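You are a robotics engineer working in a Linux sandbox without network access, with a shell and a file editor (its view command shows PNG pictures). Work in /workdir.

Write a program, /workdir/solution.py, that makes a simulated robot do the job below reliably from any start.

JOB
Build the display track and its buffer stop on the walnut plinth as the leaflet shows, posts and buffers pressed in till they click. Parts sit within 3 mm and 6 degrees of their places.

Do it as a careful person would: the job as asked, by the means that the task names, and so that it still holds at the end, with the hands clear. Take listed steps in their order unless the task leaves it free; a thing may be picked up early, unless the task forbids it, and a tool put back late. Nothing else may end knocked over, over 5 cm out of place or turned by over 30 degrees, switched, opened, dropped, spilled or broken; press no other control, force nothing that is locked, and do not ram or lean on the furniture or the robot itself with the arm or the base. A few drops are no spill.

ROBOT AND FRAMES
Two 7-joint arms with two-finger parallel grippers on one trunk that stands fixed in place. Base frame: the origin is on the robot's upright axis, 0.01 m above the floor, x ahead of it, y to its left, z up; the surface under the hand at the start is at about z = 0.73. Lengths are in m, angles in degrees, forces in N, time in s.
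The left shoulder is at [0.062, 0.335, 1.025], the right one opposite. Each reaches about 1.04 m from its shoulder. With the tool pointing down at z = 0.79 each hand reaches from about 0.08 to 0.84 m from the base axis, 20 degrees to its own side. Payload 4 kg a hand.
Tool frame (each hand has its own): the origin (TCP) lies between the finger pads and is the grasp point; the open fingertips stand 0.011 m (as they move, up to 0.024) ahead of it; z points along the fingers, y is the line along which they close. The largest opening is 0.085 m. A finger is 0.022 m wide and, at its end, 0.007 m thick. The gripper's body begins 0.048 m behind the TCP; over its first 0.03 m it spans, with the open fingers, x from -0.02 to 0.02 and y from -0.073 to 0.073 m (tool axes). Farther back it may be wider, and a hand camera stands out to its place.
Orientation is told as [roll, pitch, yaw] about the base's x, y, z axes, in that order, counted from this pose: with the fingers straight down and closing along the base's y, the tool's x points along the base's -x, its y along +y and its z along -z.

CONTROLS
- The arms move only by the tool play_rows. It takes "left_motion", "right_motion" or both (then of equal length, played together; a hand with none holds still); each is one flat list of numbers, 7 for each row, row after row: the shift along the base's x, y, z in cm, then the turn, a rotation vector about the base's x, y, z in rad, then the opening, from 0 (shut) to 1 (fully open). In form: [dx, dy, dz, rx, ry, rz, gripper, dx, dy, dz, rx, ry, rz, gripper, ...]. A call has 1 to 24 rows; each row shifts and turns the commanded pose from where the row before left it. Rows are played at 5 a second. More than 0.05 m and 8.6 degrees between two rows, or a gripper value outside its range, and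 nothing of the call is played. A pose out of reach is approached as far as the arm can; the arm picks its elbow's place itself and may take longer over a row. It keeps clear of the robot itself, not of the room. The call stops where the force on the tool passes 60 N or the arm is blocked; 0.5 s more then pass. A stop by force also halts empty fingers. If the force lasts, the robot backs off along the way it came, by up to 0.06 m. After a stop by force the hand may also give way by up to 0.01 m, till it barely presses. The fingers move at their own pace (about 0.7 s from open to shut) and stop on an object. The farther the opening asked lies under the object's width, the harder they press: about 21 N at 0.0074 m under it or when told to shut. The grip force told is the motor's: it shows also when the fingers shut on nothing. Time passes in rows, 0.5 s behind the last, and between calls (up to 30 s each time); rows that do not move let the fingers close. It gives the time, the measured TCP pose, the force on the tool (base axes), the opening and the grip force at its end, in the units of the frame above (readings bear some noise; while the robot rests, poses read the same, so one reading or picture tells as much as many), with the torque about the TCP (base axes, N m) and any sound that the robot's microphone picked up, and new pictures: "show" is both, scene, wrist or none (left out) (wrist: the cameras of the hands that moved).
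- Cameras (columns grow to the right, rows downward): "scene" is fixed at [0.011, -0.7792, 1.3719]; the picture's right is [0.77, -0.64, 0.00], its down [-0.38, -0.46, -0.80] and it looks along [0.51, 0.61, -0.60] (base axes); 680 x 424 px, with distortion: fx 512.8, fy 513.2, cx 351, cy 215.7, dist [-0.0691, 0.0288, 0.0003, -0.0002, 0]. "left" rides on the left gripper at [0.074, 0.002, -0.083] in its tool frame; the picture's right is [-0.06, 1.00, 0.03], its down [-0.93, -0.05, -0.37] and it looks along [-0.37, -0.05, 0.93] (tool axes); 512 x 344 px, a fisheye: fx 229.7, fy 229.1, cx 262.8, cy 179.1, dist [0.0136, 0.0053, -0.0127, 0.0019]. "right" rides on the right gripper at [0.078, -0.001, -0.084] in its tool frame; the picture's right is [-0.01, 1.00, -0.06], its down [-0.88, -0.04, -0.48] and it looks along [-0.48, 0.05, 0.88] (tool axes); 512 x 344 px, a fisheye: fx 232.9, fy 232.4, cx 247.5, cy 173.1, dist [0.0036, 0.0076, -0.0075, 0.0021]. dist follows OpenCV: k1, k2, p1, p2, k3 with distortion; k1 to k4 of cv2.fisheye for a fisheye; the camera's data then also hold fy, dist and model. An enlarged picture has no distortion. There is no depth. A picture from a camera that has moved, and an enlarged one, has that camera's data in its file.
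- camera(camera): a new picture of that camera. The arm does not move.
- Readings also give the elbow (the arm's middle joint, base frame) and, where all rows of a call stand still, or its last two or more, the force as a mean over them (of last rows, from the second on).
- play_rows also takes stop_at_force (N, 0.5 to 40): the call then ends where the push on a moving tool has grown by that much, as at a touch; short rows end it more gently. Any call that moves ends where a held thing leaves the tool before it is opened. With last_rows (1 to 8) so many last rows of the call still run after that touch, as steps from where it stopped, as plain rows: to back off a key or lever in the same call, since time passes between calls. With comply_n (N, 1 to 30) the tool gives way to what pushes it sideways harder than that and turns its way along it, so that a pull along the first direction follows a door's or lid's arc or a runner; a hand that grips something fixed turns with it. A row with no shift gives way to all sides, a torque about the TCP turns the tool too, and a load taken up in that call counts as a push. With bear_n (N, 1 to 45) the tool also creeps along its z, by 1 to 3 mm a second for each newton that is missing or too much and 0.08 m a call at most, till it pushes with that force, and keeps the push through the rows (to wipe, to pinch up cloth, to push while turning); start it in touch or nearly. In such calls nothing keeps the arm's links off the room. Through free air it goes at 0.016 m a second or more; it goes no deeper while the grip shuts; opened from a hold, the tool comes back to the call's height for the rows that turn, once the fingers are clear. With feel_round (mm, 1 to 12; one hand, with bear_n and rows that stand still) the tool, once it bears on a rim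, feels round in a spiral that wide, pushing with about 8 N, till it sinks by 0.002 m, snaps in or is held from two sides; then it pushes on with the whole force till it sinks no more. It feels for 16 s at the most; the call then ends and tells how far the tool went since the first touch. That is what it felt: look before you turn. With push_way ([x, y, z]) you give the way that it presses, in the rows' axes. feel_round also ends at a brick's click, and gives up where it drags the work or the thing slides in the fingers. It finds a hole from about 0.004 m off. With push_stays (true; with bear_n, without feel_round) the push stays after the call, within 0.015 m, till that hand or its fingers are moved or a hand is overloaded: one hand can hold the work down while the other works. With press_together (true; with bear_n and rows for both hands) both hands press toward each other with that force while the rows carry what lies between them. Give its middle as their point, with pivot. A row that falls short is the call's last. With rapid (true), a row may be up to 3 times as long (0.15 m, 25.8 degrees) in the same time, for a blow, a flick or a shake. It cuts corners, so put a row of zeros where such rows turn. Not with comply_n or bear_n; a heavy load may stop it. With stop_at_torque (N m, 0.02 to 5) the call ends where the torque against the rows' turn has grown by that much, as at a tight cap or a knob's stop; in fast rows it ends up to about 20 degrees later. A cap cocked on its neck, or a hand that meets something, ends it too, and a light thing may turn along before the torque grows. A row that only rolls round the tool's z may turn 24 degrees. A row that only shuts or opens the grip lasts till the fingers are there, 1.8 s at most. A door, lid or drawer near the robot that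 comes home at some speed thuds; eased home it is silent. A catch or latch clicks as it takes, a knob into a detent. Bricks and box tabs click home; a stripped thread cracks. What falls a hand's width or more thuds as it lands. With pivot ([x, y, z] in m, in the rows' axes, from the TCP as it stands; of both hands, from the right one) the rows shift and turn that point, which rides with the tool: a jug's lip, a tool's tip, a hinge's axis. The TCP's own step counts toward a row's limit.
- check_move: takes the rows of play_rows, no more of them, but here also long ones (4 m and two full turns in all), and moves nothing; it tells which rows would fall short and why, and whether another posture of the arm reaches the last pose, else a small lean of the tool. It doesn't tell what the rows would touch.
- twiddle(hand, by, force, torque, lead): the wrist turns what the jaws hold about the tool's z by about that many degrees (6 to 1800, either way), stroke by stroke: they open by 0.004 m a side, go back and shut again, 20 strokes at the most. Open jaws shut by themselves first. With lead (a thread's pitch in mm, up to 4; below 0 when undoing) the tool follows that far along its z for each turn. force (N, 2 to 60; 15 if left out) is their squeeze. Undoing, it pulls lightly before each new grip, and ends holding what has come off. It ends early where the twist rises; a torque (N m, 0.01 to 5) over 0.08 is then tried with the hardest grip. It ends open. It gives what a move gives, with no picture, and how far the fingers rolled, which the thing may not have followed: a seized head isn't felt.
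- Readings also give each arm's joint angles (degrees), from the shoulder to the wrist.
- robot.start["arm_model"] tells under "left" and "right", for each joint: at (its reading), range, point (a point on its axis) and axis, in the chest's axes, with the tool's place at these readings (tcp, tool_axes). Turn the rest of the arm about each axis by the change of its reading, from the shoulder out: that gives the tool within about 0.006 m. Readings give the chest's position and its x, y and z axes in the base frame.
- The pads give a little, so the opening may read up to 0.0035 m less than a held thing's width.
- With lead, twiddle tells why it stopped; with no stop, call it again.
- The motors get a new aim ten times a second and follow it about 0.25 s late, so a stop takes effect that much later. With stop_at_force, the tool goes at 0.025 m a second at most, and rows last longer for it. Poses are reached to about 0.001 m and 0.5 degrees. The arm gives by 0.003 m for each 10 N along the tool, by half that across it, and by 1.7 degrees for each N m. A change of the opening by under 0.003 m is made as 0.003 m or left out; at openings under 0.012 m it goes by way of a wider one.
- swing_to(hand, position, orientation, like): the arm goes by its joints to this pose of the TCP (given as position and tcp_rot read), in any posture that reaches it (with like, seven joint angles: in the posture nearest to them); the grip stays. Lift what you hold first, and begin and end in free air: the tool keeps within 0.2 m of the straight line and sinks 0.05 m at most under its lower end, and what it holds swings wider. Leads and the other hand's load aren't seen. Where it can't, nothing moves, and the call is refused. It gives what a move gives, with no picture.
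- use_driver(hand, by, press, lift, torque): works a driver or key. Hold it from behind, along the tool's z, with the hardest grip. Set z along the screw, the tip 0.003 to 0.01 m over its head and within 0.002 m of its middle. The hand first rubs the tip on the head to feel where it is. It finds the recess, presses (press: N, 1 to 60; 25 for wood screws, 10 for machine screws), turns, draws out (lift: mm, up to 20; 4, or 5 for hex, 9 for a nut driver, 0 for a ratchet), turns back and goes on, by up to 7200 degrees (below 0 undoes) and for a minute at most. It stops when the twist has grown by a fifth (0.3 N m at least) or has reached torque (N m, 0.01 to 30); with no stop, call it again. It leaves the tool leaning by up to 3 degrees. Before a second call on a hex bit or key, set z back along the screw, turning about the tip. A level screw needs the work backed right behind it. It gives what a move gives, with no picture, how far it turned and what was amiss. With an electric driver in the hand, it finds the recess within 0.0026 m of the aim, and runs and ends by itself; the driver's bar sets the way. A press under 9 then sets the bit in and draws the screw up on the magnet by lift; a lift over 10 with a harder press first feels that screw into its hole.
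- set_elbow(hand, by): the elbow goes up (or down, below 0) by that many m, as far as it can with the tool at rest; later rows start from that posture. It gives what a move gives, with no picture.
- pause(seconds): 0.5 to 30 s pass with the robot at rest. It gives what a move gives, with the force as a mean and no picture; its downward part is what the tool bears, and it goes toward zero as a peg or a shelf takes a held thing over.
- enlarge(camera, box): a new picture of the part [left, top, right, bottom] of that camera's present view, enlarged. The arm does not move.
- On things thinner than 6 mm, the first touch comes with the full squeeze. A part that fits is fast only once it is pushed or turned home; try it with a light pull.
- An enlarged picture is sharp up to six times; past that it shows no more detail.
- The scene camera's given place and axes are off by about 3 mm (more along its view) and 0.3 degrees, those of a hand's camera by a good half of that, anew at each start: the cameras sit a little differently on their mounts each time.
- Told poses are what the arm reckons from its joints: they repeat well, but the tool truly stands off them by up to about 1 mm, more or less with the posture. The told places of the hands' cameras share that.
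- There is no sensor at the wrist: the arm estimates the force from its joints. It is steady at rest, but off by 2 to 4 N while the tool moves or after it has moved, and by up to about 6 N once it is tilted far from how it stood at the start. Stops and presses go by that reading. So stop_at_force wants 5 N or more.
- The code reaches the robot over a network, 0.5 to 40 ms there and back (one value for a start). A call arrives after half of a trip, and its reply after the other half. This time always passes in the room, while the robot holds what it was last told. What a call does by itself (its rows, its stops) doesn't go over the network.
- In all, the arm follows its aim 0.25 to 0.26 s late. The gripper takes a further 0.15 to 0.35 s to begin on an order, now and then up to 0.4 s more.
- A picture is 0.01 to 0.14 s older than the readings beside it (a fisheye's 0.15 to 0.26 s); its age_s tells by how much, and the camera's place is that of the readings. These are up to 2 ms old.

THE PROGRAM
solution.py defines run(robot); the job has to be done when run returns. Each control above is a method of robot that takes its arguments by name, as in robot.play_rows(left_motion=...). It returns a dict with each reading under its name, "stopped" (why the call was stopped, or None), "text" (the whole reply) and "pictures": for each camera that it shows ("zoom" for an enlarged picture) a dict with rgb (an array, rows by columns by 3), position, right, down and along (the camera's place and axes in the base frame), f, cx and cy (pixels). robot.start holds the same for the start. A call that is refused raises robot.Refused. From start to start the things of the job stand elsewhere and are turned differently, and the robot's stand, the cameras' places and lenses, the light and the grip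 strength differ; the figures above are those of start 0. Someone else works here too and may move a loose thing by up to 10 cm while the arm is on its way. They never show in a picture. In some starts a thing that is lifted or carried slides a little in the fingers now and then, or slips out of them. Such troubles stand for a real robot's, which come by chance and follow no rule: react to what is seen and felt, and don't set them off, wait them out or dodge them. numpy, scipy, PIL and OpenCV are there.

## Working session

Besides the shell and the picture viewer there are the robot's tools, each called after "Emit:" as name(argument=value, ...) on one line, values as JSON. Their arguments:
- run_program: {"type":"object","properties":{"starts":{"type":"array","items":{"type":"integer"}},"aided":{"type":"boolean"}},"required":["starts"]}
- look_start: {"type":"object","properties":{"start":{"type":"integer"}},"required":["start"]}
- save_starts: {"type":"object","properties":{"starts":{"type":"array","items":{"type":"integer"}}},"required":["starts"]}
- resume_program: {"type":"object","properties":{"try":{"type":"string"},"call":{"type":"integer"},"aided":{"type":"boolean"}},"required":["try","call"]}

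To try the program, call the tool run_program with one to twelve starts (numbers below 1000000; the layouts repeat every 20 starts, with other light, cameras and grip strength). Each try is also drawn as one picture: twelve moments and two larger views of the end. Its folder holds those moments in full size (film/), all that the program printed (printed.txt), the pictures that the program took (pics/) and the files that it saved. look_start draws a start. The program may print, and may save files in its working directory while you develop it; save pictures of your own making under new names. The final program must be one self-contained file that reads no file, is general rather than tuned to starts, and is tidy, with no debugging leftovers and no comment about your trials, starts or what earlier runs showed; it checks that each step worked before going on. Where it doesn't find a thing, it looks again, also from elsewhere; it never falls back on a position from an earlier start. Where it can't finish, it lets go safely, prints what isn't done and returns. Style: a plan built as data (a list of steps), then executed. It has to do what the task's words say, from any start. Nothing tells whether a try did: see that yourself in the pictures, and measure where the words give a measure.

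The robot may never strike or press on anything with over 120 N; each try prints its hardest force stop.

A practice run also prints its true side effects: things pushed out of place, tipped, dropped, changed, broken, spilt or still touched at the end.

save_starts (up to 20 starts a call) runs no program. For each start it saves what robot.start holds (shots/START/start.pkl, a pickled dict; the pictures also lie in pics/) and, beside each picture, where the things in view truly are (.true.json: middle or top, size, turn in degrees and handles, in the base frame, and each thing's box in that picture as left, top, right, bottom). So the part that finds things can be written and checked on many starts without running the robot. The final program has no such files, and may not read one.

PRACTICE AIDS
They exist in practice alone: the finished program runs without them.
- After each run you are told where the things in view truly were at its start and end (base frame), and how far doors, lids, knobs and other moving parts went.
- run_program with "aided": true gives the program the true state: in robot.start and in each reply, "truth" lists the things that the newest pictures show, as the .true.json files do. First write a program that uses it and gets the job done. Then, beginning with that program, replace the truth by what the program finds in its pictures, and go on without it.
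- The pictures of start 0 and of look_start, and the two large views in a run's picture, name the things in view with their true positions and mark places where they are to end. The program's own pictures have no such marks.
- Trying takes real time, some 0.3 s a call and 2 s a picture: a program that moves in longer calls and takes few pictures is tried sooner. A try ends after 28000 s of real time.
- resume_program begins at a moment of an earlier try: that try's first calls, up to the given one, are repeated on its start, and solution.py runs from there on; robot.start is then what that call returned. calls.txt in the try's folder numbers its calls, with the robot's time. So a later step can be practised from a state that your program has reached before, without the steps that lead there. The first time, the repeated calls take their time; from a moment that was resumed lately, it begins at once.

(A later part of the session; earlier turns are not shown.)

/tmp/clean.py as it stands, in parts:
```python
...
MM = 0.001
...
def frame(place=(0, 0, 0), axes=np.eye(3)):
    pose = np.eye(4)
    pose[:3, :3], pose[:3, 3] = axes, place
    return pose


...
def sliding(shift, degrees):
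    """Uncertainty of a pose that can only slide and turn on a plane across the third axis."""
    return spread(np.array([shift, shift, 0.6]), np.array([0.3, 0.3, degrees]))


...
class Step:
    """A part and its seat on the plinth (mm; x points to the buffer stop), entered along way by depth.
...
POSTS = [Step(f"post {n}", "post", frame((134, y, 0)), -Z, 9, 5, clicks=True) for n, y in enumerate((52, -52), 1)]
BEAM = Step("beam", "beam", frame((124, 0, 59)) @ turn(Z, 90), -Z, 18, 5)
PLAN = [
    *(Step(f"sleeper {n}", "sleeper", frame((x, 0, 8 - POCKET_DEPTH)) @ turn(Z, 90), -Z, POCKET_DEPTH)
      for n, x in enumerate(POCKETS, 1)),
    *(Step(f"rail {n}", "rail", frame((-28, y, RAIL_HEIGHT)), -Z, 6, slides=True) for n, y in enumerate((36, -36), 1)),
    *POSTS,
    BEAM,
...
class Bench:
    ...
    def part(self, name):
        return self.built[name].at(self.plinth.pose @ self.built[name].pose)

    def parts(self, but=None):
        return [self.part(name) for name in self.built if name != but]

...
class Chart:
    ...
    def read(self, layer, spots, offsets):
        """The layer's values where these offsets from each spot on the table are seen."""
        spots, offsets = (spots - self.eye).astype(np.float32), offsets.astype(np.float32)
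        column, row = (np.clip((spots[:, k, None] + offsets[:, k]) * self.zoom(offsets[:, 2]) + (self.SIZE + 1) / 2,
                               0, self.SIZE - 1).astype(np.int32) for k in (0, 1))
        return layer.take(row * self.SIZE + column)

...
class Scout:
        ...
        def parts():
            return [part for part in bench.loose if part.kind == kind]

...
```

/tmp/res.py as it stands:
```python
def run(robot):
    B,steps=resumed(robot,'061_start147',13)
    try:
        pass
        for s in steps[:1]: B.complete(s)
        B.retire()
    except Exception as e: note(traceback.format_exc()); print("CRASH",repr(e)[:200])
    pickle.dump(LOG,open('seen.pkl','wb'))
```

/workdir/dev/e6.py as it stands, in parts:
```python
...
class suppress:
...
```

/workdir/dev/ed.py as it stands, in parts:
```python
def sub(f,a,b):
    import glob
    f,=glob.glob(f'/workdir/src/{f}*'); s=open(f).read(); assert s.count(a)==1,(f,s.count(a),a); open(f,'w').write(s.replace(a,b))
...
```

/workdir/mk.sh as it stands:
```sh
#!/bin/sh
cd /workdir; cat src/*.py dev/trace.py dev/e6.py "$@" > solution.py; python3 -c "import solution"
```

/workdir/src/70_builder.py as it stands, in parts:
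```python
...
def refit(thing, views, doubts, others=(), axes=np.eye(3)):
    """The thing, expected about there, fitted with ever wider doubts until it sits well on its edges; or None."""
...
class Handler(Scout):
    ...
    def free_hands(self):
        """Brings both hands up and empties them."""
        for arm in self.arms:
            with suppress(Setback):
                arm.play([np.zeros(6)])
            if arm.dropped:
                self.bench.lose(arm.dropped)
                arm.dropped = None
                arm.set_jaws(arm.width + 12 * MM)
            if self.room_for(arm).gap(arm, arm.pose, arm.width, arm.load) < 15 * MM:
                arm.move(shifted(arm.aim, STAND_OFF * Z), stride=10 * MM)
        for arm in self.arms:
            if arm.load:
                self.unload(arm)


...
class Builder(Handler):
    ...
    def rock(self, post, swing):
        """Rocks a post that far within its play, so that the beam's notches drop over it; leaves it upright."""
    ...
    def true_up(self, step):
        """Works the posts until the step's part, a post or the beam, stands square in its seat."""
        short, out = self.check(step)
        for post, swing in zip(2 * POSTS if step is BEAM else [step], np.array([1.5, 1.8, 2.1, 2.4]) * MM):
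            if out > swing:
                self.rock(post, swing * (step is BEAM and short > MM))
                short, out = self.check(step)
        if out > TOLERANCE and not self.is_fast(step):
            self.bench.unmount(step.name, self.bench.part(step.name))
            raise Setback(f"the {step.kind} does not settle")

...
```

```bash
cd /workdir && cat src/40_bench.py src/15_kit.py && cat src/20_vision.py
```

```text
# --------------------------------------------------------------------------
# The bench: what is known to stand where
# --------------------------------------------------------------------------

SLAB = Shape().block((0, 2000), (-1500, 1500), (-1000, 0))

# In the table's frame: the wall behind it, and the space over its far end, which belongs to another kit.
WALL = Shape().block((510, 2500), (-1000, 2000), (0, 1000))
OTHER_KIT = Shape().block((0, 490), (1070, 2000), (0, 110)).block((280, 490), (1070, 2000), (0, 450))


class Bench:
    """The plinth with what is built on it, the loose parts, and everything that must be left alone."""

    def __init__(self, plinth, scale):
        self.plinth, self.scale = plinth, scale
        self.height = plinth.place[2] - 20 * MM * scale
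        self.upright = plinth.pose[:3, 2]
        self.shapes = {name: kind.shape(scale) for name, kind in KINDS.items()}
        self.table = None
        self.fixtures = {}
        self.loose = []
        self.built = {}
        self.last_seen = {}

    def sized(self, drawn):
        return frame(drawn[:3, 3] * self.scale * MM, drawn[:3, :3])

    def add(self, thing):
        """Notes a thing, unless something else is known to be in its place."""
        for points, depth in ((thing.shape.core(), 0), (thing.shape.skin(4 * MM), 1.5 * MM)):
            gaps = np.min([other.distance(apply(thing.pose, points)) for other in self.things()], axis=0)
            if np.mean(gaps < -depth) > 0.15:
                return
        if KINDS[thing.kind].pinches:
            self.loose.append(thing)
        else:
            self.fixtures[thing.kind] = thing

    def lose(self, part):
        """Notes that a part is no longer where it was thought to be, but probably near there."""
        self.loose = [other for other in self.loose if other is not part]
        self.last_seen[part.kind] = np.r_[part.middle[:2], self.height]

    def missing(self):
        """How many things of each kind are not accounted for."""
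        return Counter([step.kind for step in PLAN] + ["holder", "rest"]) - Counter(t.kind for t in self.things())

    def slots(self, kind):
        """Things of that kind as they would stand in their stand."""
        stand, poses = SLOTS.get(kind, (None, []))
        return [Thing(kind, self.shapes[kind], self.fixtures[stand].pose @ self.sized(pose))
                for pose in poses if stand in self.fixtures]

    def seat(self, step):
        """Where the step's part belongs, given where the plinth or the part that takes it stands."""
        seat = self.plinth.pose @ self.sized(step.seat)
        if step.into:
            seat = self.part(step.into.name).pose @ inverse(self.seat(step.into)) @ seat
        return seat

    def way(self, step):
        return self.seat(step)[:3, :3] @ step.seat[:3, :3].T @ step.way

    def seated(self, step, short=0.0):
        """The step's part as it stands in its seat, or that far short of it."""
        return Thing(step.kind, self.shapes[step.kind], shifted(self.seat(step), -short * self.way(step)))

    def back(self, step):
        """The point behind the step's seat where its push is taken."""
        return apply(self.seat(step), np.array(step.brace) * MM * self.scale)

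    def part(self, name):
        return self.built[name].at(self.plinth.pose @ self.built[name].pose)

    def parts(self, but=None):
        return [self.part(name) for name in self.built if name != but]

    def mount(self, name, part):
        self.built[name] = part.at(inverse(self.plinth.pose) @ part.pose)

    def unmount(self, name, part, seen=True):
        del self.built[name]
        self.lose(part)
        if seen:
            self.loose.append(part)

    def work(self, but=None):
        """The plinth and what is built on it as one thing, standing flat on the table."""
        up = self.plinth.pose[:3, 2]
        pose = turned(self.plinth.pose, np.cross(up, self.upright), angle(up, self.upright))
        pose[2, 3] = self.height + 20 * MM * self.scale
        parts = [part for name, part in self.built.items() if name != but]
        return Thing("work", Group([self.plinth.at(frame()), *parts]), pose)

    def things(self, but=None):
        things = [self.plinth, *self.parts(), *self.fixtures.values(), *self.loose]
        return [thing for thing in things if thing is not but]

    def spot(self, depth, aside):
        """The place on the table that far from its front and that far to the left of the plinth's middle."""
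        middle = apply(inverse(self.table.pose), self.plinth.place)[1]
        return apply(self.table.pose, np.array([depth, middle + aside, 0]))

    def free_spots(self, part):
        """A few places with room for the part, well away from the table's edges; the best first."""
        spots = np.array([self.spot(x, y) for x in np.arange(0.08, 0.36, 0.02) for y in np.arange(-0.36, 0.35, 0.02)])
        gaps = [thing.distance(spots + 5 * MM * Z) for thing in self.things(but=part)]
        gaps = np.min(gaps + [-self.table.distance(spots - 0.1 * Z)], axis=0) - KINDS[part.kind].length * MM / 2
        merits = np.minimum(gaps, 45 * MM) - 0.15 * np.linalg.norm(spots[:, :2] - (0.45, 0), axis=1)
        chosen = []
        for spot in spots[np.argsort(-merits)]:
            if all(np.linalg.norm(spot - other) > 0.12 for other in chosen):
                chosen.append(spot)
        return chosen[:4]

    def out_of_bounds(self):
        return [Thing("bounds", shape, self.table.pose) for shape in (WALL, OTHER_KIT)]

    def room(self, but=None, extra=()):
        """Everything a hand has to keep off."""
        return Room([Thing("table", SLAB, frame(self.height * Z)), *self.out_of_bounds(), *self.things(but), *extra])


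class Room:
    """Things to keep clear of."""
    PLENTY = 20 * MM

    def __init__(self, things):
        self.things = things
        self.low = np.array([thing.corners.min(axis=0) for thing in things])
        self.high = np.array([thing.corners.max(axis=0) for thing in things])

    def gap_to(self, points, most=PLENTY, least=0):
        """The points' clearance; it is exact only between least and most."""
        near = np.all((points.min(axis=0) < self.high + most) & (points.max(axis=0) > self.low - most), axis=1)
        for k in np.flatnonzero(near):
            close = points[points[:, 2] < self.high[k, 2] + most]
            close = close[np.all((close > self.low[k] - most) & (close < self.high[k] + most), axis=1)]
            if len(close):
                most = min(most, self.things[k].distance(close).min())
            if most < least:
                break
        return most

    def gap(self, arm, pose, opening, load=None):
        """The clearance of the arm and its load with the tool at that pose, up to PLENTY."""
        fingers, wrist = arm.body(pose, opening)
        gap = self.gap_to(apply(pose, fingers.shape.skin(4 * MM)))
        if gap > 0:
            gap = min(gap, self.gap_to(apply(pose, wrist.shape.skin(10 * MM)), 24 * MM) - 4 * MM)
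        if gap > 0:
            forearm = np.linspace(arm.linkage.wrist(pose), arm.linkage.shoulder, 15)
            gap = min(gap, self.gap_to(forearm, 70 * MM) - 50 * MM)
        if gap > 0 and load:
            gap = self.gap_to(apply(pose @ load.pose, load.shape.skin(4 * MM)), gap)
        return gap


# --------------------------------------------------------------------------
# The kit: how each kind of part can lie and be held, and the leaflet's steps
# --------------------------------------------------------------------------

@dataclass(frozen=True, eq=False)
class Pinch:
    """A way to hold a part, in its own frame and in mm: the jaws close along an axis, on one of the spots.

    The fingertips reach past the spot by one of the bites, and the pads' middle lies beside it by one of the offsets.
    """
    axis: np.ndarray
    width: float
    spots: list
    bites: tuple
    offsets: tuple = (0,)


@dataclass(frozen=True, eq=False)
class Kind:
    """A kind of thing, that many mm long. It can rest with any of its ups on top.

    It is the same after each of its spins about its own z, and looks much the same from above after its turns.
    """
    shape: object
    length: float
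    ups: list
    spins: tuple
    turns: tuple
    pinches: list = ()

    @property
    def round(self):
        return self.spins is ANY

    def doubt(self, rise, tilt):
        """How uncertain a first sighting is, along the thing, across it and upward."""
        swing = min(12, 500 / self.length)
        return spread(np.array([3 + self.length / 40, 3.5, rise]), np.array([tilt, min(tilt, swing), swing]))


def along(xs, z):
    return [(x, 0, z) for x in xs]


POST_BY_ITS_BACK = Pinch(Y, 12, [(11.5, 0, 46)], (6, 2))
RAIL_BY_ITS_HEAD = Pinch(Y, 8, along((0, 22, 44), 0), (5, 1, -2, -5))
NONE, HALF, QUARTER, ANY = (tuple(range(0, 360, step)) for step in (360, 180, 90, 30))
KINDS = {
    "plinth": Kind(plinth_shape, 340, [Z], NONE, HALF),
    "holder": Kind(holder_shape, 130, [Z], NONE, QUARTER),
    "post": Kind(post_shape, 75, [Y, -Y, X], NONE, ANY,
                 [Pinch(Y, 12, [(-2, 0, 44), (-4, 0, 14)], (12, 6)),
                  Pinch(X, 48, [(0, 0, 6)], (3,))]),
    "beam": Kind(beam_shape, 132, [Y, -Y, Z, -Z], NONE, HALF,
                 [Pinch(Y, 14, along((0, -14, 14, -28, 28), 0), (8, 4, 0)),
                  Pinch(Z, 22, along((0, -22, 22, -36, 36), 0), (4.5, 2, -1))]),
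    "sleeper": Kind(sleeper_shape, 112, [Z, Y, -Y, -Z], HALF, NONE,
                    [Pinch(Y, 16, along((0, 14, 28, 44), 0), (5, 1, -2, -4)),
                     Pinch(Z, 16, along((0, 16, 46), 0), (5, 2))]),
    "rest": Kind(rest_shape, 120, [Z], HALF, NONE),
    "rail": Kind(rail_shape, 264, [Z, Y, -Y], HALF, NONE,
                 [RAIL_BY_ITS_HEAD, Pinch(Z, 18, along((0, 30, 44), 0), (2,))]),
    "lantern": Kind(lantern_shape, 37, [Z, X], ANY, ANY,
                    [Pinch(Y, 14, [(0, 0, 12), (0, 0, 17)], (9, 4.5, 0, -4)),
                     Pinch(Z, 37, [(0, 0, 9.5)], (4.5, 2), (0, -6, 6))]),
    "buffer": Kind(buffer_shape, 26, [unit(X + 0.2 * Z), -Z], ANY, ANY,
                   [Pinch(Y, 20, [(0, 0, 14.5)], (6.5, 4.5, 2.5), (0, 5.5, 7)),
                    Pinch(Z, 26.5, [(0, 0, 4.25)], (6, 4, 2.5), (0, -6, 6)),
                    Pinch(Y, 15, [(0, 0, -1)], (6, 4))]),
}

# Where the kit's own stands keep parts, in mm.
SLOTS = {
    "post": ("holder", [frame((-28, y, 0)) for y in (-28, 28)]),
    "rail": ("rest", [frame((0, y, 3)) for y in (-19, 19)]),
}

# Colours against the table's, as logarithms: brightness, red to green, green to blue; then their scatter.
TINTS = {
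    "table": ((0, 0, 0), (0.2, 0.04, 0.05)),
    "trim": ((0.1, 0.22, 0.25), (0.3, 0.09, 0.11)),
    "plinth": ((-0.3, 0.29, 0.19), (0.35, 0.08, 0.08)),
    "holder": ((0.05, 0.2, 0.32), (0.3, 0.08, 0.09)),
    "rest": ((0.05, 0.2, 0.3), (0.3, 0.08, 0.09)),
    "sleeper": ((0.15, 0.2, 0.17), (0.3, 0.07, 0.06)),
    "rail": ((-0.5, 0.08, 0.04), (0.28, 0.05, 0.06)),
    "post": ((0.1, 0.12, 0.2), (0.3, 0.06, 0.07)),
    "beam": ((-0.3, 0.7, 0.2), (0.3, 0.17, 0.16)),
    "buffer": ((-0.8, 0.07, 0.04), (0.35, 0.06, 0.07)),
    "lantern": ((-0.5, 0.5, 0.7), (0.45, 0.35, 0.3)),
}


@dataclass(frozen=True, eq=False)
class Step:
    """A part and its seat on the plinth (mm; x points to the buffer stop), entered along way by depth.

    Some parts may be let go with that much leeway, and worked home from there. Some click home,
    some sit in another part, and some are free to slide along their seat. Some are pushed in
    against the other hand, which braces at that point of the seat's frame; the post that this
    strains is then pressed down again.
    """
    name: str
    kind: str
    seat: np.ndarray
    way: np.ndarray
    depth: float
    leeway: float = 0
    clicks: bool = False
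    into: "Step" = None
    slides: bool = False
    brace: tuple = ()
    strains: "Step" = None


RAIL_HEIGHT = 19 - POCKET_DEPTH
POSTS = [Step(f"post {n}", "post", frame((134, y, 0)), -Z, 9, 5, clicks=True) for n, y in enumerate((52, -52), 1)]
BEAM = Step("beam", "beam", frame((124, 0, 59)) @ turn(Z, 90), -Z, 18, 5)
PLAN = [
    *(Step(f"sleeper {n}", "sleeper", frame((x, 0, 8 - POCKET_DEPTH)) @ turn(Z, 90), -Z, POCKET_DEPTH)
      for n, x in enumerate(POCKETS, 1)),
    *(Step(f"rail {n}", "rail", frame((-28, y, RAIL_HEIGHT)), -Z, 6, slides=True) for n, y in enumerate((36, -36), 1)),
    *POSTS,
    BEAM,
    *(Step(f"buffer {n}", "buffer", frame((117, y, 59)) @ turn(Y, -90), X, 9, 5,
           clicks=True, into=BEAM, brace=(0, -y / 10, -14), strains=POSTS[n - 1]) for n, y in enumerate((30, -30), 1)),
    Step("lantern", "lantern", frame((124, 0, 70)), -Z, 9, into=BEAM),
]


# --------------------------------------------------------------------------
# Vision: pictures, and fitting shapes to the edges in them
# --------------------------------------------------------------------------

@dataclass(eq=False)
class Thing:
    kind: str
    shape: Shape
    pose: np.ndarray

    @property
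    def place(self):
        return self.pose[:3, 3]

    @property
    def corners(self):
        return apply(self.pose, self.shape.corners)

    @property
    def middle(self):
        corners = self.shape.corners
        return apply(self.pose, (corners.min(axis=0) + corners.max(axis=0)) / 2)

    def at(self, pose):
        return Thing(self.kind, self.shape, pose)

    def distance(self, points):
        return self.shape.distance(apply(inverse(self.pose), points))

    def hides(self, points, eye, swell):
        back = inverse(self.pose)
        return self.shape.hides(apply(back, points), apply(back, eye), swell)


class Group:
    """Things that move as one, standing in for a shape."""

    def __init__(self, things):
        self.things = things
        self.corners = np.vstack([thing.corners for thing in things])

    def edges(self, eye):
        points, tangents = [], []
        for thing in self.things:
            own_points, own_tangents = thing.shape.edges(apply(inverse(thing.pose), eye))
            points.append(apply(thing.pose, own_points))
            tangents.append(own_tangents @ thing.pose[:3, :3].T)
        return np.vstack(points), np.vstack(tangents)

    def hides(self, points, eye, swell):
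        return np.any([thing.hides(points, eye, swell) for thing in self.things], axis=0)


@dataclass(eq=False)
class Mount:
    """The correction to a hand camera's told pose, in the camera's own frame."""
    offset: np.ndarray = field(default_factory=frame)
    doubt: float = 4 * MM


class View:
    """One picture from a hand camera, with whatever rode on that hand at the time."""

    def __init__(self, picture, mount, riders):
        self.picture, self.mount, self.riders = picture, mount, riders
        axes = np.array([picture["right"], picture["down"], picture["along"]]).T
        self.told = frame(picture["position"], Rotation.from_matrix(axes).as_matrix())
        self.image = picture["rgb"].astype(np.float32)
        self.blurred = lru_cache(maxsize=6)(partial(cv2.GaussianBlur, self.image, (0, 0)))

    @property
    def pose(self):
        return self.told @ self.mount.offset

    @property
    def eye(self):
        return self.pose[:3, 3]

    def project(self, points):
        return lens_project(self.picture, apply(inverse(self.pose), points))

    def frames(self, points, border=3):
        height, width = self.image.shape[:2]
        pixels = self.project(points)
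        ahead = unit(points - self.eye) @ self.pose[:3, 2] > 0.53
        return ahead & np.all((pixels > border) & (pixels < (width - 1 - border, height - 1 - border)), axis=-1)

    def shows(self, points, others=()):
        """Which points lie in the picture with nothing known in front of them."""
        seen = self.frames(points)
        for thing in (*self.riders, *others):
            if seen.any():
                seen[seen] = ~thing.hides(points[seen], self.eye, self.mount.doubt)
        return seen

    def sample(self, points, image=None):
        pixels = self.project(points).astype(np.float32)
        image = self.image if image is None else image
        return cv2.remap(image, pixels, None, cv2.INTER_LINEAR, borderMode=cv2.BORDER_REPLICATE)


def lens_project(lens, points):
    """Pixels of points given in the camera's frame."""
    flat, depth = points[..., :2], points[..., 2:]
    if lens.get("model") == "fisheye":
        off = np.arctan2(np.linalg.norm(flat, axis=-1, keepdims=True), depth)
        flat = unit(flat) * off * (1 + sum(k * off ** (2 * i + 2) for i, k in enumerate(lens["dist"])))
    else:
        flat = flat / np.maximum(depth, 1e-3)
    return flat * (lens["f"], lens.get("fy", lens["f"])) + (lens["cx"], lens["cy"]) - 0.5


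PEAKS = 6


@dataclass
class Probes:
    """Points on a thing's edges, each with the picture's edges found across it and its share in the vote."""
    points: np.ndarray
    normals: np.ndarray
    offsets: np.ndarray
    strengths: np.ndarray
    grain: np.ndarray
    shares: np.ndarray

    @staticmethod
    def joined(sets):
        return Probes(*(np.concatenate(column) for column in zip(*(vars(s).values() for s in sets))))

    def match(self, moved, blur):
        """For probes moved that far along their normals: each one's best edge and how well it is met."""
        misses = (self.offsets - np.float32(moved)[..., None]) / np.float32(np.maximum(blur, self.grain))[:, None]
        weights = self.strengths * np.exp(-0.5 * np.minimum(misses ** 2, 60))
        best = weights.argmax(axis=-1)
        return self.offsets[np.arange(len(self.offsets)), best], np.take_along_axis(weights, best[..., None], -1)[..., 0]


def probe(thing, view, reach, others=()):
    """Looks across each visible edge point of the thing, that far to either side, for edges."""
    eye = apply(inverse(thing.pose), view.eye)
    points, tangents = thing.shape.edges(eye)
    keep = view.frames(apply(thing.pose, points))
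    keep[keep] = ~thing.shape.hides(points[keep], eye, -0.12 * MM)
    points, tangents = apply(thing.pose, points[keep]), tangents[keep] @ thing.pose[:3, :3].T
    normals = np.cross(tangents, unit(points - view.eye))
    keep = view.shows(points, others) & (np.linalg.norm(normals, axis=1) > 0.3)
    points, tangents, normals = points[keep], tangents[keep], unit(normals[keep])
    if not len(points):
        return Probes(points, normals, np.zeros((0, PEAKS)), np.zeros((0, PEAKS)), np.zeros(0), np.zeros(0))
    pixel = np.median(np.linalg.norm(points - view.eye, axis=1)) / view.picture["f"]
    pace = max(0.7 * pixel, reach / 25)
    count = int(max(reach / pace, 4)) + 2
    across = points[:, None] + np.arange(-count, count + 1)[:, None] * pace * normals[:, None]
    image = view.blurred(round(0.5 + 0.4 * pace / pixel, 1))
    shades = np.mean([view.sample(across + k * pace * tangents[:, None], image) for k in (-2, 0, 2)], axis=0)
    shades = 100 * np.log(shades + 50)
    slope = np.linalg.norm(shades[:, 2:] - shades[:, :-2], axis=-1)
    before, here, after = slope[:, :-2], slope[:, 1:-1], slope[:, 2:]
    peaks = np.where((here > before) & (here >= after), here, 0)
    fine = 0.5 * (after - before) / np.maximum(2 * here - before - after, 1e-6)
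    where = (np.arange(2 - count, count - 1) + np.clip(fine, -0.5, 0.5)) * pace
    best = np.argsort(-peaks, axis=1)[:, :PEAKS]
    peaks, where = np.take_along_axis(peaks, best, 1), np.take_along_axis(where, best, 1)
    return Probes(points, normals, np.float32(where), peaks ** 2 / (peaks ** 2 + 6.0 ** 2),
                  np.full(len(points), 1.3 * pace), shares(points, tangents, normals, view.eye, 2.5 * pace))


def shares(points, tangents, normals, eye, width):
    """Edges that fall together in the picture share one vote."""
    near, far = np.nonzero(cdist(unit(points - eye), unit(points - eye)) < 0.02)
    gaps = points[far] - points[near]
    beside = (np.abs(np.sum(gaps * normals[near], axis=1)) < width) & (np.abs(np.sum(normals[far] * normals[near], axis=1)) > 0.95)
    same = beside & (np.linalg.norm(np.cross(gaps, tangents[near]), axis=1) < 0.6 * MM)
    return np.bincount(near, same) / np.bincount(near, beside)


def settle(probes, rates, doubt, blur, tries=1, pull=0.0):
    """Changes of the unknowns that lay the probes on edges: the best one, and up to two rivals.

    rates tells how each unknown moves each probe, doubt how uncertain each unknown is,
    and pull where its expected value lies.
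    """
    rates = rates * doubt
    pull = pull / doubt
    guesses = np.random.default_rng(0).uniform(-1.5, 1.5, (tries, len(doubt)))
    guesses[0] = 0
    for width in blur * np.array([1, 1, 0.7, 0.5, 0.35, 0.25, 0.15, 0]):
        offsets, weights = probes.match(guesses @ rates.T, width)
        weights = 0.2 * weights * probes.shares / np.maximum(width, probes.grain) ** 2
        weighted = weights[:, None, :] * rates.T
        guesses = np.linalg.solve(weighted @ rates + np.eye(len(doubt)),
                                  weighted @ offsets[..., None] + pull[:, None])[..., 0]
    merits = probes.match(guesses @ rates.T, 0)[1] @ probes.shares - 0.5 * ((guesses - pull) ** 2).sum(axis=1)
    kept = []
    for k in np.argsort(-merits):
        distinct = all(np.abs(rates @ (guesses[k] - other)).max() > blur / 2 for other in kept)
        if not kept or len(kept) < 3 and distinct and merits[k] > 0.88 * merits.max():
            kept.append(guesses[k])
    return np.array(kept) * doubt


def motion_rates(probes, centre):
    return np.hstack([probes.normals, np.cross(probes.points - centre, probes.normals)])


def best_fit(options):
    return max(options, key=lambda option: option[1], default=(None, 0))


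def best_few(options):
    return sorted(options, key=lambda option: -option[1])[:3]


def fit(thing, views, doubt, others=(), axes=np.eye(3)):
    """The thing moved onto its edges in the views, and a score from 0 to 1.

    doubt is the uncertainty of its pose, along and about the given axes. The score is made of the
    share of all edges found, and the share found of those that pin down its loosest motion.
    """
    radius = np.linalg.norm(thing.corners - thing.middle, axis=1).max()
    reach = 2 * np.hypot(doubt[:3].max(), radius * doubt[3:].max())
    basis = np.kron(np.eye(2), axes)

    def refine(thing, moved, spans):
        centre = thing.middle
        probes = Probes.joined([probe(thing, view, spans[0], others) for view in views])
        if len(probes.points) < 20:
            return thing, 0.0
        rates = motion_rates(probes, centre) @ basis
        steps = settle(probes, rates, doubt, spans[0] / 4, 60 if spans[0] == reach else 1, -moved)
        things = [thing.at(stepped(frame(centre), basis @ step) @ frame(-centre) @ thing.pose) for step in steps]
        if spans[1:]:
            return best_fit(refine(thing, moved + step, spans[1:]) for thing, step in zip(things, steps))
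        met = probes.match(rates @ steps[0], 0.3 * MM)[1] * probes.shares
        share = met.sum() / probes.shares.sum()
        rates = rates / np.repeat((1, radius), 3)
        weakest = eigvalsh(rates.T * met @ rates + 0.5 * share * np.eye(6), rates.T * probes.shares @ rates + 0.5 * np.eye(6))[0]
        things[0].dbg = share, weakest
        return things[0], (share + weakest) / 2 - 0.004 * np.sum(((moved + steps[0]) / doubt) ** 2)

    return refine(thing, np.zeros(6), (reach, reach / 3, min(reach / 4, 1.2 * MM)))


def calibrate(plinth, scale, views):
    """Corrects the cameras' mounts from views of the plinth; gives the plinth and the kit's scale."""
    mounts = list(dict.fromkeys(view.mount for view in views))
    doubt = np.r_[spread(20, 5), 0.05, np.tile(spread(4, 0.3), len(mounts))]
    for slack in (spread(5, 1), spread(2.5, 0.5), spread(1, 0.3)):
        normal, right, used = np.diag(doubt ** -2), np.zeros(len(doubt)), []
        for view in views:
            seen, score = fit(plinth, [view], slack)
            note("cal", round(score, 2))
            if score < 0.5:
                continue
            probes = probe(seen, view, 1.2 * MM)
            offsets, weights = probes.match(np.zeros(len(probes.points)), 0.3 * MM)
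            expected = apply(plinth.pose @ inverse(seen.pose), probes.points)
            camera = -motion_rates(probes, view.eye) @ np.kron(np.eye(2), view.pose[:3, :3])
            rates = np.column_stack([motion_rates(probes, plinth.place),
                                     np.sum((expected - plinth.place) * probes.normals, axis=1),
                                     *(camera * (mount is view.mount) for mount in mounts)])
            weighted = rates.T * weights * probes.shares / (1.3 * MM) ** 2
            normal += weighted @ rates
            right += weighted @ (offsets + np.sum((probes.points - expected) * probes.normals, axis=1))
            used.append(view.mount)
        change = np.linalg.solve(normal, right)
        scale *= 1 + change[6]
        plinth = Thing("plinth", plinth_shape(scale), stepped(plinth.pose, change))
        for mount, step in zip(mounts, change[7:].reshape(-1, 6)):
            mount.offset = mount.offset @ stepped(frame(), step)
    if min(used.count(mount) for mount in mounts) < 3:
        raise Setback("the plinth was not seen clearly enough")
    for mount in mounts:
        mount.doubt = 0.7 * MM
    return plinth, scale
```

```bash
cd /workdir && cat dev/ed.py && cat res.sh && grep -n "work(\|parts(but" src/*.py
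```

```text
def sub(f,a,b):
    import glob
    f,=glob.glob(f'/workdir/src/{f}*'); s=open(f).read(); assert s.count(a)==1,(f,s.count(a),a); open(f,'w').write(s.replace(a,b))
def between(f,a,b,new):
    import glob
    f,=glob.glob(f'/workdir/src/{f}*'); s=open(f).read(); assert s.count(a)==1,(f,s.count(a),a); i=s.index(a); j=s.index(b,i+1) if b else len(s); open(f,'w').write(s[:i]+new+s[j:])
#!/bin/sh
# res.sh RUNDIR STATE NSTEPS [extra python before]
cat > /tmp/res.py <<X
def run(robot):
    B,steps=resumed(robot,'$1',$2)
    try:
        ${4:-pass}
        for s in steps[:$3]: B.complete(s)
        B.retire()
    except Exception as e: note(traceback.format_exc()); print("CRASH",repr(e)[:200])
    pickle.dump(LOG,open('seen.pkl','wb'))
X
/workdir/mk.sh /tmp/res.py
src/40_bench.py:88:    def work(self, but=None):
src/65_scout.py:75:        work = self.bench.work()
src/65_scout.py:202:    def find_work(self):
src/65_scout.py:206:            arm, work = self.go_look(bench.plinth.place, line), bench.work()
src/70_builder.py:261:        work = (refit(bench.work(but=step.name), [view], [sliding(2, 0.7), sliding(6, 2)], screens)
src/70_builder.py:266:                                   screens + bench.parts(but=step.into.name))
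src/70_builder.py:436:            others = [bench.plinth, *bench.loose, *bench.parts(but=step.name)]
src/70_builder.py:512:                    self.find_work()
```

```bash
cd /workdir && cp -r src src_bak062 && python3 - <<'E'
exec(open('dev/ed.py').read())
sub('40','''    def work(self, but=None):
        """The plinth and what is built on it as one thing, standing flat on the table."""''','''    def work(self, but=()):
        """The plinth and what is built on it, but for the named parts, as one thing standing flat on the table."""''')
sub('40','''self.built.items() if name != but]''','''self.built.items() if name not in but]''')
sub('15','''    Step("lantern", "lantern", frame((124, 0, 70)), -Z, 9, into=BEAM),
]
''','''    Step("lantern", "lantern", frame((124, 0, 70)), -Z, 9, into=BEAM),
]
BUFFER_STOP = PLAN[PLAN.index(POSTS[0]):]
''')
sub('70','''        work = (refit(bench.work(but=step.name), [view], [sliding(2, 0.7), sliding(6, 2)], screens)
                or refit(bench.plinth, [view], [sliding(2, 0.7)], screens + bench.parts()))
''','''        stop = {each.name: bench.part(each.name) for each in BUFFER_STOP if each.name in bench.built}
        work = (refit(bench.work(but=[step.name]), [view], [sliding(2, 0.7), sliding(6, 2)], screens)
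                or refit(bench.work(but=[step.name, *stop]), [view], [sliding(2, 0.7)], [*screens, *stop.values()]))
''')
sub('70','''                self.rock(post, swing * (step is BEAM and short > MM))
                short''','''                with suppress(Setback):
                    self.rock(post, swing * (step is BEAM and short > MM))
                short''')
E
./res.sh 061_start147 13 1; ls runs | tail -5
```

```text
061_start146
061_start147
061_start148
061_start149
062_start147
```

Emit:
resume_program(try="061_start147", call=484)

```text
start 147: the program ran to its end; ended at 984 s after 164 calls; force stops 0; side effects: none; picture: runs/063_start147/film.png
truly, at the start (base frame, m): walnut track plinth middle [0.581, 0.1, 0.749], turned -89.0 degrees; oak sleeper middle [0.507, 0.563, 0.747], turned 53.0 degrees; oak sleeper middle [0.448, 0.332, 0.747], turned -79.0 degrees; oak sleeper middle [0.541, 0.413, 0.747], turned -92.0 degrees; oak sleeper middle [0.597, 0.345, 0.747], turned -68.0 degrees; oak sleeper middle [0.712, 0.508, 0.747], turned -166.0 degrees; oak sleeper middle [0.432, 0.403, 0.747], turned 141.0 degrees; black rail middle [0.436, 0.055, 0.754], turned -86.0 degrees; black rail middle [0.476, 0.058, 0.754], turned -86.0 degrees; red stop beam middle [0.632, -0.319, 0.746], turned -1.0 degrees; brass stop lantern middle [0.512, -0.13, 0.758], turned -164.0 degrees; buffer stop post middle [0.622, -0.173, 0.785], turned 103.0 degrees; buffer stop post middle [0.679, -0.16, 0.785], turned 103.0 degrees; black buffer middle [0.729, -0.12, 0.747], turned 148.0 degrees; black buffer middle [0.6, -0.097, 0.747], turned 94.0 degrees; buffer parts holder middle [0.657, -0.195, 0.747], turned -77.0 degrees
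truly, at the end (base frame, m): walnut track plinth middle [0.581, 0.1, 0.749], turned -89.0 degrees; oak sleeper middle [0.583, 0.016, 0.763], turned -89.0 degrees; oak sleeper middle [0.579, 0.246, 0.763], turned -89.0 degrees; black rail middle [0.618, 0.13, 0.774], turned -89.0 degrees; black rail middle [0.543, 0.128, 0.774], turned -89.0 degrees; red stop beam middle [0.584, -0.029, 0.821], turned -179.0 degrees; brass stop lantern middle [0.512, -0.13, 0.758], turned -164.0 degrees; buffer stop post middle [0.53, -0.041, 0.79], turned -89.0 degrees; buffer stop post middle [0.638, -0.039, 0.789], turned -89.0 degrees; black buffer middle [0.55, -0.176, 0.747], turned -163.0 degrees; buffer parts holder middle [0.647, -0.203, 0.747], turned -73.0 degrees; black pin cap middle [0.355, 0.578, 0.746], turned -81.0 degrees; black pin cap middle [0.397, 0.606, 0.746], turned -36.0 degrees; grooved rail holder middle [0.457, 0.057, 0.745], turned -86.0 degrees; black pin cap middle [0.39, 0.674, 0.746], turned -136.0 degrees; walnut valve chest middle [0.547, 0.704, 0.759], turned -87.0 degrees
buffer 2: the fingers did not get hold of the part
buffer 2: the fingers did not get hold of the part
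buffer 2: the fingers did not get hold of the part
buffer 2: the fingers did not get hold of the part
buffer 2: the fingers did not get hold of the part
buffer 2: the fingers did not get hold of the part
buffer 2: the fingers did not get hold of the part
buffer 2: the fingers did not get hold of the part
buffer 2: the fingers did not get hold of the part
CRASH Setback('buffer 2 could not be fitted')
```

```bash
cd /workdir && cat br.sh; W=170 ./br.sh 063_start147 | head -90
```

```text
#!/bin/sh
# br.sh RUN [from] : outline with presses summarised
awk -v p="${2:-STEP}" '$0~p{q=1} q' /workdir/runs/$1/trace.txt | python3 -c "
import sys,re
last=None;out=''
for l in sys.stdin:
    l=re.sub(r' +',' ',l.strip()).replace('[ ','[').replace(' ]',']')
    if l.startswith('bear'): last=l.split(']')[0]+']'; continue
    if l.startswith('#'):
        if 'heard' in l: out+=' <'+l.split('heard: ')[1][:12]+' '+re.search(r'F\[.*?\]',l)[0]+'>'
        continue
    if last: out+=' '+last; last=None
    if l.startswith(('lined','check','missing','cal','leaflet','plinth','J ')): continue
    if l.startswith('fit'):
        a=l.split()
        if float(a[2])<${T:-.45}: out+=' [%s %s %s]'%tuple(a[:3])
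        continue
    if l.startswith('seen'): l='('+l[l.index('short'):]+')'
    l=re.sub(r'(\d\d)\.\d*',r'\1',l); l=re.sub(r'(\.\d)\d+',r'\1',l); l=re.sub(r' cpu \d+| missing \{\}','',l)
    out+=('\n' if l.startswith('STEP') else ' | ')+l
print('\n'.join(x[:${W:-900}] for x in out.split('\n')))
"

STEP buffer 2 call 484 state 0 | PLAN buffer at [726 -117 748] up [0.9 0. 0.1] left lean 44 c76 -> left lean 19 c63 STOP [463 183 753] [0. -78 0.] | PRINT buffer 2: the f
STEP buffer 2 call 504 state 1 | PLAN buffer at [727 -119 747] up [0.9 0. 0.1] right lean 2 c60 -> right lean 11 c57 STOP [463 183 753] [0. -78 0.] [fit3 buffer 0.12] | P
STEP buffer 2 call 525 state 2 missing {'buffer': 1} | FOUND state 3 | PLAN buffer at [550 -173 748] up [0.9 -0.0 0.1] left lean 4 c23 -> left lean 4 c4 STOP [463 183 753
STEP buffer 2 call 551 state 4 | PLAN buffer at [549 -175 748] up [0.9 -0.0 0.1] right lean 4 c13 -> right lean 4 c10 STOP [463 183 753] [0. -78 0.] | PRINT buffer 2: the
STEP buffer 2 call 567 state 5 | PLAN buffer at [550 -174 747] up [0.9 -0.0 0.1] left lean 4 c25 -> left lean 4 c5 STOP [463 184 753] [0. -78 0.] [fit11 buffer 0.41] [fit
STEP buffer 2 call 584 state 6 | PLAN buffer at [550 -176 747] up [0.9 -0.0 0.1] right lean 4 c22 -> right lean 4 c10 STOP [463 183 753] [0. -78 0.] | PRINT buffer 2: the
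STEP buffer 2 call 603 state 7 | PLAN buffer at [549 -174 747] up [0.9 -0.0 0.1] left lean 19 c29 -> left lean 19 c10 STOP [463 183 753] [0. -78 0.] | PRINT buffer 2: the
STEP buffer 2 call 617 state 8 | PLAN buffer at [550 -175 748] up [0.9 -0.0 0.1] right lean 20 c30 -> right lean 19 c16 STOP [463 183 753] [0. -78 0.] | PRINT buffer 2: t
STEP buffer 2 call 639 state 9 | PLAN buffer at [549 -174 748] up [0.9 -0.0 0.1] right lean 11 c26 -> right lean 11 c21 STOP [463 183 753] [0. -78 0.] | PRINT buffer 2: t
```

View /workdir/runs/063_start147/film.png

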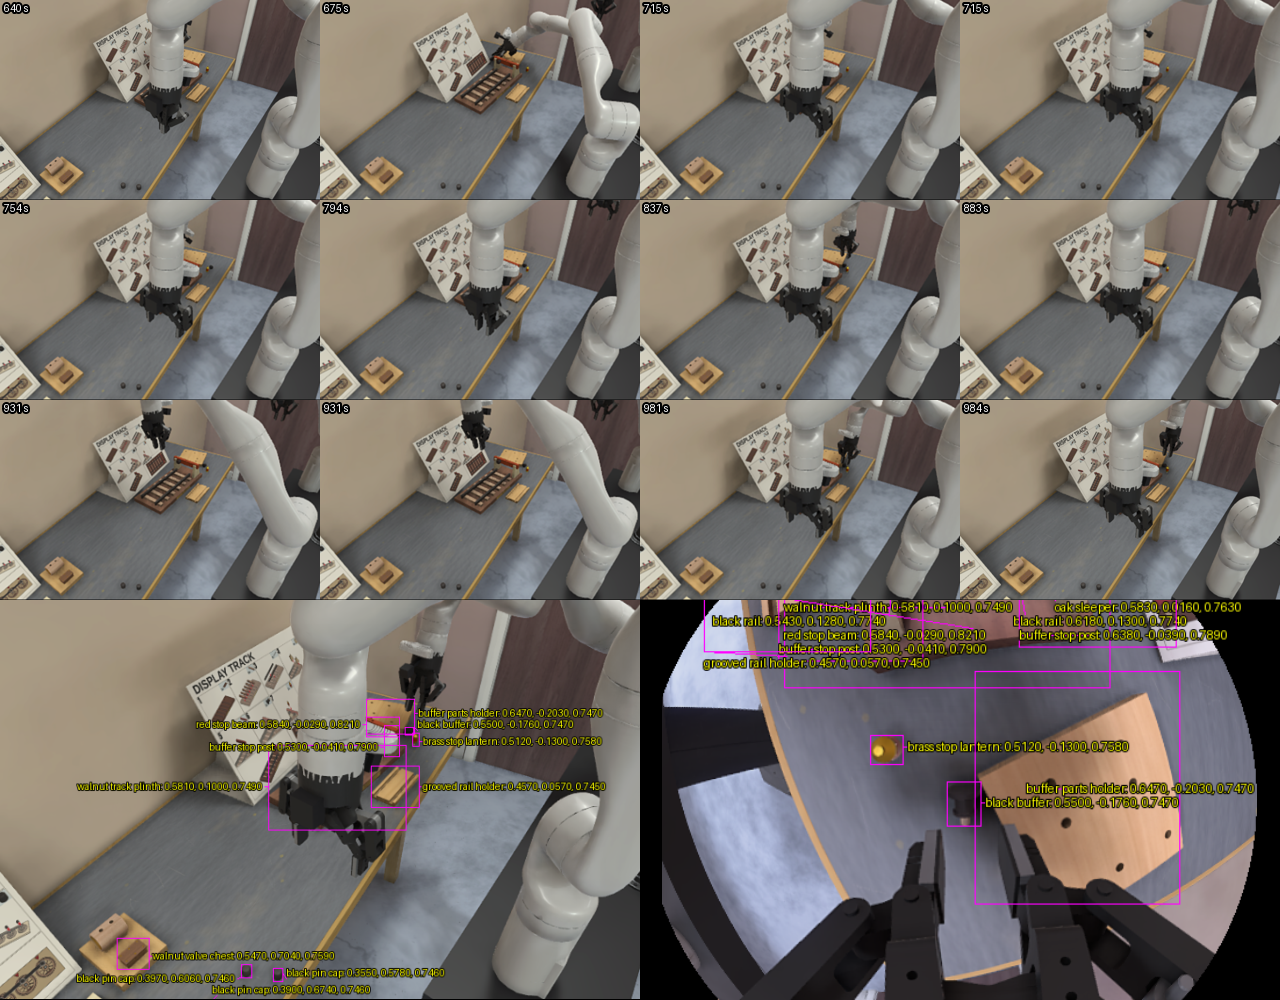

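```bash
cd /workdir && cat src/65_scout.py; W=700 ./br.sh 063_start147 | head -5
```

```text
# --------------------------------------------------------------------------
# Moving about and finding things
# --------------------------------------------------------------------------

ROUGH_TABLE = Thing("table", Shape().block((300, 760), (-400, 400), (-200, 0)), frame((0, 0, 0.735)))
OVERVIEWS = [(0.38, 0.22, 15), (0.42, 0.16, 25), (0.34, 0.3, 5)]
CALIBRATION_POSES = [(0, 0.09, 0.08, 0, -20, 20), (-0.02, 0.07, 0.09, -25, 0, 100),
                     (-0.02, 0.09, 0.09, 15, 0, 100), (-0.04, 0.07, 0.11, 0, -10, 170)]
SEARCH_SPOTS = [(0.12, 0), (0.14, -0.31), (0.36, -0.31), (0.14, 0.33), (0.36, 0.33), (0.28, 0), (0.25, 0.55)]
POOR_FIT, FAIR_FIT, GOOD_FIT, SURE_FIT, CLEAR_FIT = 0.33, 0.37, 0.45, 0.54, 0.62
SIGHT_LINES = np.array([(0.03, 0, 0.33), (-0.1, 0.1, 0.27), (-0.1, -0.1, 0.27), (0.1, 0.05, 0.25), (-0.16, 0, 0.22)])


class Scout:
    """Moves both arms through free air, and keeps the bench up to date with what their cameras find."""

    def __init__(self, robot):
        self.arms = [Arm(robot, hand) for hand in HANDS]
        self.bench = None

    def other(self, arm):
        return self.arms[arm is self.arms[0]]

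    def room_for(self, arm):
        other = self.other(arm)
        return self.bench.room(extra=other.body(other.pose, other.width) + other.carried(other.pose))

    def follow_route(self, arm, goal):
        arm.aim = shifted(arm.aim, arm.pose[:3, 3] - arm.aim[:3, 3])
        poses = next(filter(arm.can_follow, itertools.islice(routes(arm, self.room_for(arm), goal), 12)), None)
        return poses is not None and arm.move(*poses) and np.all(np.less(apart(arm.pose, goal), (5 * MM, 2.5)))

    def travel(self, arm, goal):
        """Brings the tool to the goal; where no route does, the arm takes a new posture high up first."""
        if self.follow_route(arm, goal):
            return
        note("NO ROUTE", arm.hand, ps(arm.pose), ps(goal))
        high = frame((0.4, 0.3 * arm.side, self.bench.height + 0.26))
        waits = [frame(high[:3, 3], arm.aim[:3, :3]), *(high @ turn(Z, yaw * arm.side) @ FINGERS_DOWN for yaw in (0, 150))]
        if any(self.follow_route(arm, wait) for wait in waits):
            for wait in reversed(waits):
                with suppress(Setback):
                    arm.swing(wait)
                if self.follow_route(arm, goal):
                    return
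        arm.snags.append(goal)
        raise Setback(f"the {arm.hand} hand has no free way")

    def berth(self, arm):
        return frame((0.32, 0.5 * arm.side, self.bench.height + 0.24)) @ turn(Z, 90 * arm.side) @ FINGERS_DOWN

    def park(self, arm):
        """Takes the arm to its own side; the other one goes first if it is in the way."""
        if apart(arm.pose, self.berth(arm))[0] > 20 * MM and not self.follow_route(arm, self.berth(arm)):
            self.follow_route(self.other(arm), self.berth(self.other(arm)))
            self.travel(arm, self.berth(arm))

    def go_look(self, target, offset):
        arm, tool = plan_vantage(self.arms, self.bench.room(), target, offset)
        self.park(self.other(arm))
        self.travel(arm, tool)
        arm.set_jaws(FULL_OPENING)
        return arm

    def look_from_aside(self, holder):
        """A picture of what one hand holds, taken by the other from across the pads."""
        arm, part = self.other(holder), holder.carried(holder.pose)[0]
        across = holder.pose[:3, 1] * np.sign(holder.pose[:3, 1] @ (-1, arm.side, 0))
        _, tool = plan_vantage([arm], self.room_for(arm), part.middle, 0.23 * across + (0, 0.08 * arm.side, 0.15))
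        if apart(arm.pose, tool)[0] > 40 * MM:
            self.travel(arm, tool)
            arm.set_jaws(FULL_OPENING)
        view = arm.look(around(part.corners, 45 * MM))
        view.riders += holder.body(holder.pose, holder.width)
        work = self.bench.work()
        seen, score = fit(work, [view], spread(1.5, 0.3), [part])
        if score > FAIR_FIT:
            view.told = work.pose @ inverse(seen.pose) @ view.told
        return view

    def lay_out(self, plinth, scale, views):
        bench = Bench(plinth, scale)
        rough = ROUGH_TABLE.at(frame(bench.height * Z))
        bench.table = find_table([Chart(view, rough, [plinth]) for view in views], plinth)
        bench.fixtures["leaflet"] = find_leaflet(views, bench.table, [plinth])
        self.bench = bench

    def get_bearings(self, x, y, lean):
        """Finds the plinth, the table and the leaflet, and sets both cameras true on the plinth."""
        for arm in self.arms:
            arm.swing(frame((x, y * arm.side, 1.06)) @ turn(Y, -lean) @ FINGERS_DOWN)
        views, close_ups = [arm.look() for arm in self.arms], []
        self.lay_out(*find_plinth(views, ROUGH_TABLE), views)
        centre = facing(self.bench.plinth)
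        for arm in self.arms:
            self.park(self.other(arm))
            half = apply(centre, np.array([(x, y * arm.side, 0) for x in (-0.08, 0.08) for y in (-0.05, 0.18)]))
            for x, y, z, roll, pitch, yaw in CALIBRATION_POSES:
                wish = (centre @ frame((x, y * arm.side, z)) @ turn(X, roll * arm.side) @ turn(Y, pitch)
                        @ turn(Z, yaw * arm.side) @ FINGERS_DOWN)
                with suppress(Setback):
                    self.travel(arm, within_reach(arm, self.bench.room(), wish, half.mean(axis=0)))
                    close_ups.append(arm.look(half))
        self.lay_out(*calibrate(self.bench.plinth, self.bench.scale, close_ups), views)
        return views

    def scan(self, target, offset, thorough):
        """Looks at a place and notes the missing things that are there.

        A thorough scan also tries things lying on top of others, and takes a second look at doubtful ones.
        """
        bench = self.bench
        arm = self.go_look(target, offset)
        view = arm.look()
        chart, doubtful = Chart(view, bench.table, bench.things()), []
        for kind in KINDS:
            likely = []
            for guess, slotted in self.guesses(kind, chart):
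                if bench.missing()[kind] and self.in_sight(guess, view):
                    close_up = arm.look(around(guess.corners, 15 * MM))
                    thing, score = (in_slot(guess, close_up, bench) if slotted
                                    else identify(guess, [close_up], bench, thorough))
                    judge(self, guess, slotted, view, close_up, thing, score)
                    on_table = thing.corners[:, 2].min() < bench.height + 2 * MM
                    if score > GOOD_FIT and slotted or score > CLEAR_FIT and on_table:
                        bench.add(thing)
                    elif score > SURE_FIT and on_table:
                        likely.append((thing, score))
                    elif score > POOR_FIT and thorough:
                        doubtful.append((thing, score, close_up))
            for thing, _ in best_few(likely):
                if bench.missing()[kind]:
                    bench.add(thing)
        for guess, _, close_up in best_few(doubtful):
            if bench.missing()[guess.kind]:
                self.confirm(guess, close_up)
        return view

    def guesses(self, kind, chart):
        """Where missing things of a kind may be: in their stand, or where the chart suggests."""
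        bench = self.bench
        yield from ((slot, True) for slot in bench.slots(kind))
        if bench.missing()[kind]:
            found = chart.candidates(kind, bench.shapes[kind], bench.missing()[kind] + 2, bench.things())
            yield from ((guess, False) for guess, merit in found if merit > 0.08)

    def in_sight(self, guess, view):
        alike = [thing for thing in self.bench.things() if thing.kind in (guess.kind, "leaflet")]
        return (view.frames(guess.corners).all() and angle(view.eye - guess.middle, Z) < 50
                and view.shows(apply(guess.pose, guess.shape.core()), alike).mean() > 0.6
                and Room(self.bench.out_of_bounds()).gap_to(guess.corners) > 0)

    def confirm(self, guess, first):
        """Takes a second look at a doubtful thing from another side, and notes it if it is there."""
        lines = SIGHT_LINES[1:] @ self.bench.table.pose[:3, :3].T
        line = min(lines, key=lambda line: abs(angle(line, first.eye - guess.middle) - 35))
        arm = self.go_look(guess.middle, 0.85 * line)
        views = [first, arm.look(around(guess.corners, 15 * MM))]
        thing, score = identify(guess, views, self.bench, True)
        judge(self, guess, 2, first, views[1], thing, score)
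        if score > GOOD_FIT:
            self.bench.add(thing)

    def search(self, done, spots=None, lines=SIGHT_LINES, thorough=True):
        """Looks at the spots, or else all over the work place, from one side after another until done."""
        spots = spots or [self.bench.spot(*spot) for spot in SEARCH_SPOTS]
        views = []
        for line, spot in itertools.product(lines, spots):
            if not done():
                with suppress(Setback):
                    views.append(self.scan(spot, self.bench.table.pose[:3, :3] @ line, thorough))
        return views

    def survey(self):
        """Finds the plinth and what lies round it."""
        for overview in OVERVIEWS:
            with suppress(Setback):
                views = self.get_bearings(*overview)
                views += self.search(lambda: not self.bench.missing(), lines=SIGHT_LINES[:2], thorough=False)
                self.bench.fixtures["leaflet"] = find_leaflet(views, self.bench.table, [self.bench.plinth])
                return
        raise Setback("the plinth was not found")

    def find_parts(self, kind):
        """The loose parts of a kind. A lost one is sought where it was last seen; everywhere, if no other is left."""
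        bench = self.bench

        def parts():
            return [part for part in bench.loose if part.kind == kind]

        if bench.missing()[kind] and kind in bench.last_seen:
            self.search(lambda: not bench.missing()[kind], [bench.last_seen[kind]], SIGHT_LINES[:3])
        if not parts():
            self.search(parts, lines=SIGHT_LINES[:1])
        if not parts():
            bench.loose, bench.fixtures = [], {"leaflet": bench.fixtures["leaflet"]}
            self.search(lambda: not bench.missing())
        if not parts():
            raise Setback(f"no {kind} was found", tries=3)
        return parts()

    def find_work(self):
        """Finds the plinth again, with all that is built on it."""
        bench = self.bench
        for line in SIGHT_LINES[:3]:
            arm, work = self.go_look(bench.plinth.place, line), bench.work()
            options = [fit(work, [arm.look(around(work.corners, 20 * MM))], sliding(6, 2), bench.loose)]
            if options[0][1] < SURE_FIT:
                chart = Chart(arm.look(), bench.table, [*bench.fixtures.values(), *bench.loose])
                for guess, _ in chart.candidates("plinth", bench.plinth.shape, 3):
                    view = arm.look(around(guess.corners, 30 * MM))
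                    options += [fit(work.at(guess.pose @ turn(Z, spin)), [view], sliding(10, 3), bench.loose) for spin in HALF]
            work, score = best_fit(options)
            if score > GOOD_FIT:
                bench.plinth.pose = work.pose
                return
        raise Setback("the plinth was not found")



STEP buffer 2 call 484 state 0 | PLAN buffer at [726 -117 748] up [0.9 0. 0.1] left lean 44 c76 -> left lean 19 c63 STOP [463 183 753] [0. -78 0.] | PRINT buffer 2: the fingers did not get hold of the part
STEP buffer 2 call 504 state 1 | PLAN buffer at [727 -119 747] up [0.9 0. 0.1] right lean 2 c60 -> right lean 11 c57 STOP [463 183 753] [0. -78 0.] [fit3 buffer 0.12] | PLAN none ['[729 -109 746] [4.1 -78 100]'] | PRINT buffer 2: the fingers did not get hold of the part
STEP buffer 2 call 525 state 2 missing {'buffer': 1} | FOUND state 3 | PLAN buffer at [550 -173 748] up [0.9 -0.0 0.1] left lean 4 c23 -> left lean 4 c4 STOP [463 183 753] [0. -78 0.] | PRINT buffer 2: the fingers did not get hold of the part
STEP buffer 2 call 551 state 4 | PLAN buffer at [549 -175 748] up [0.9 -0.0 0.1] right lean 4 c13 -> right lean 4 c10 STOP [463 183 753] [0. -78 0.] | PRINT buffer 2: the fingers did not get hold of the part
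```

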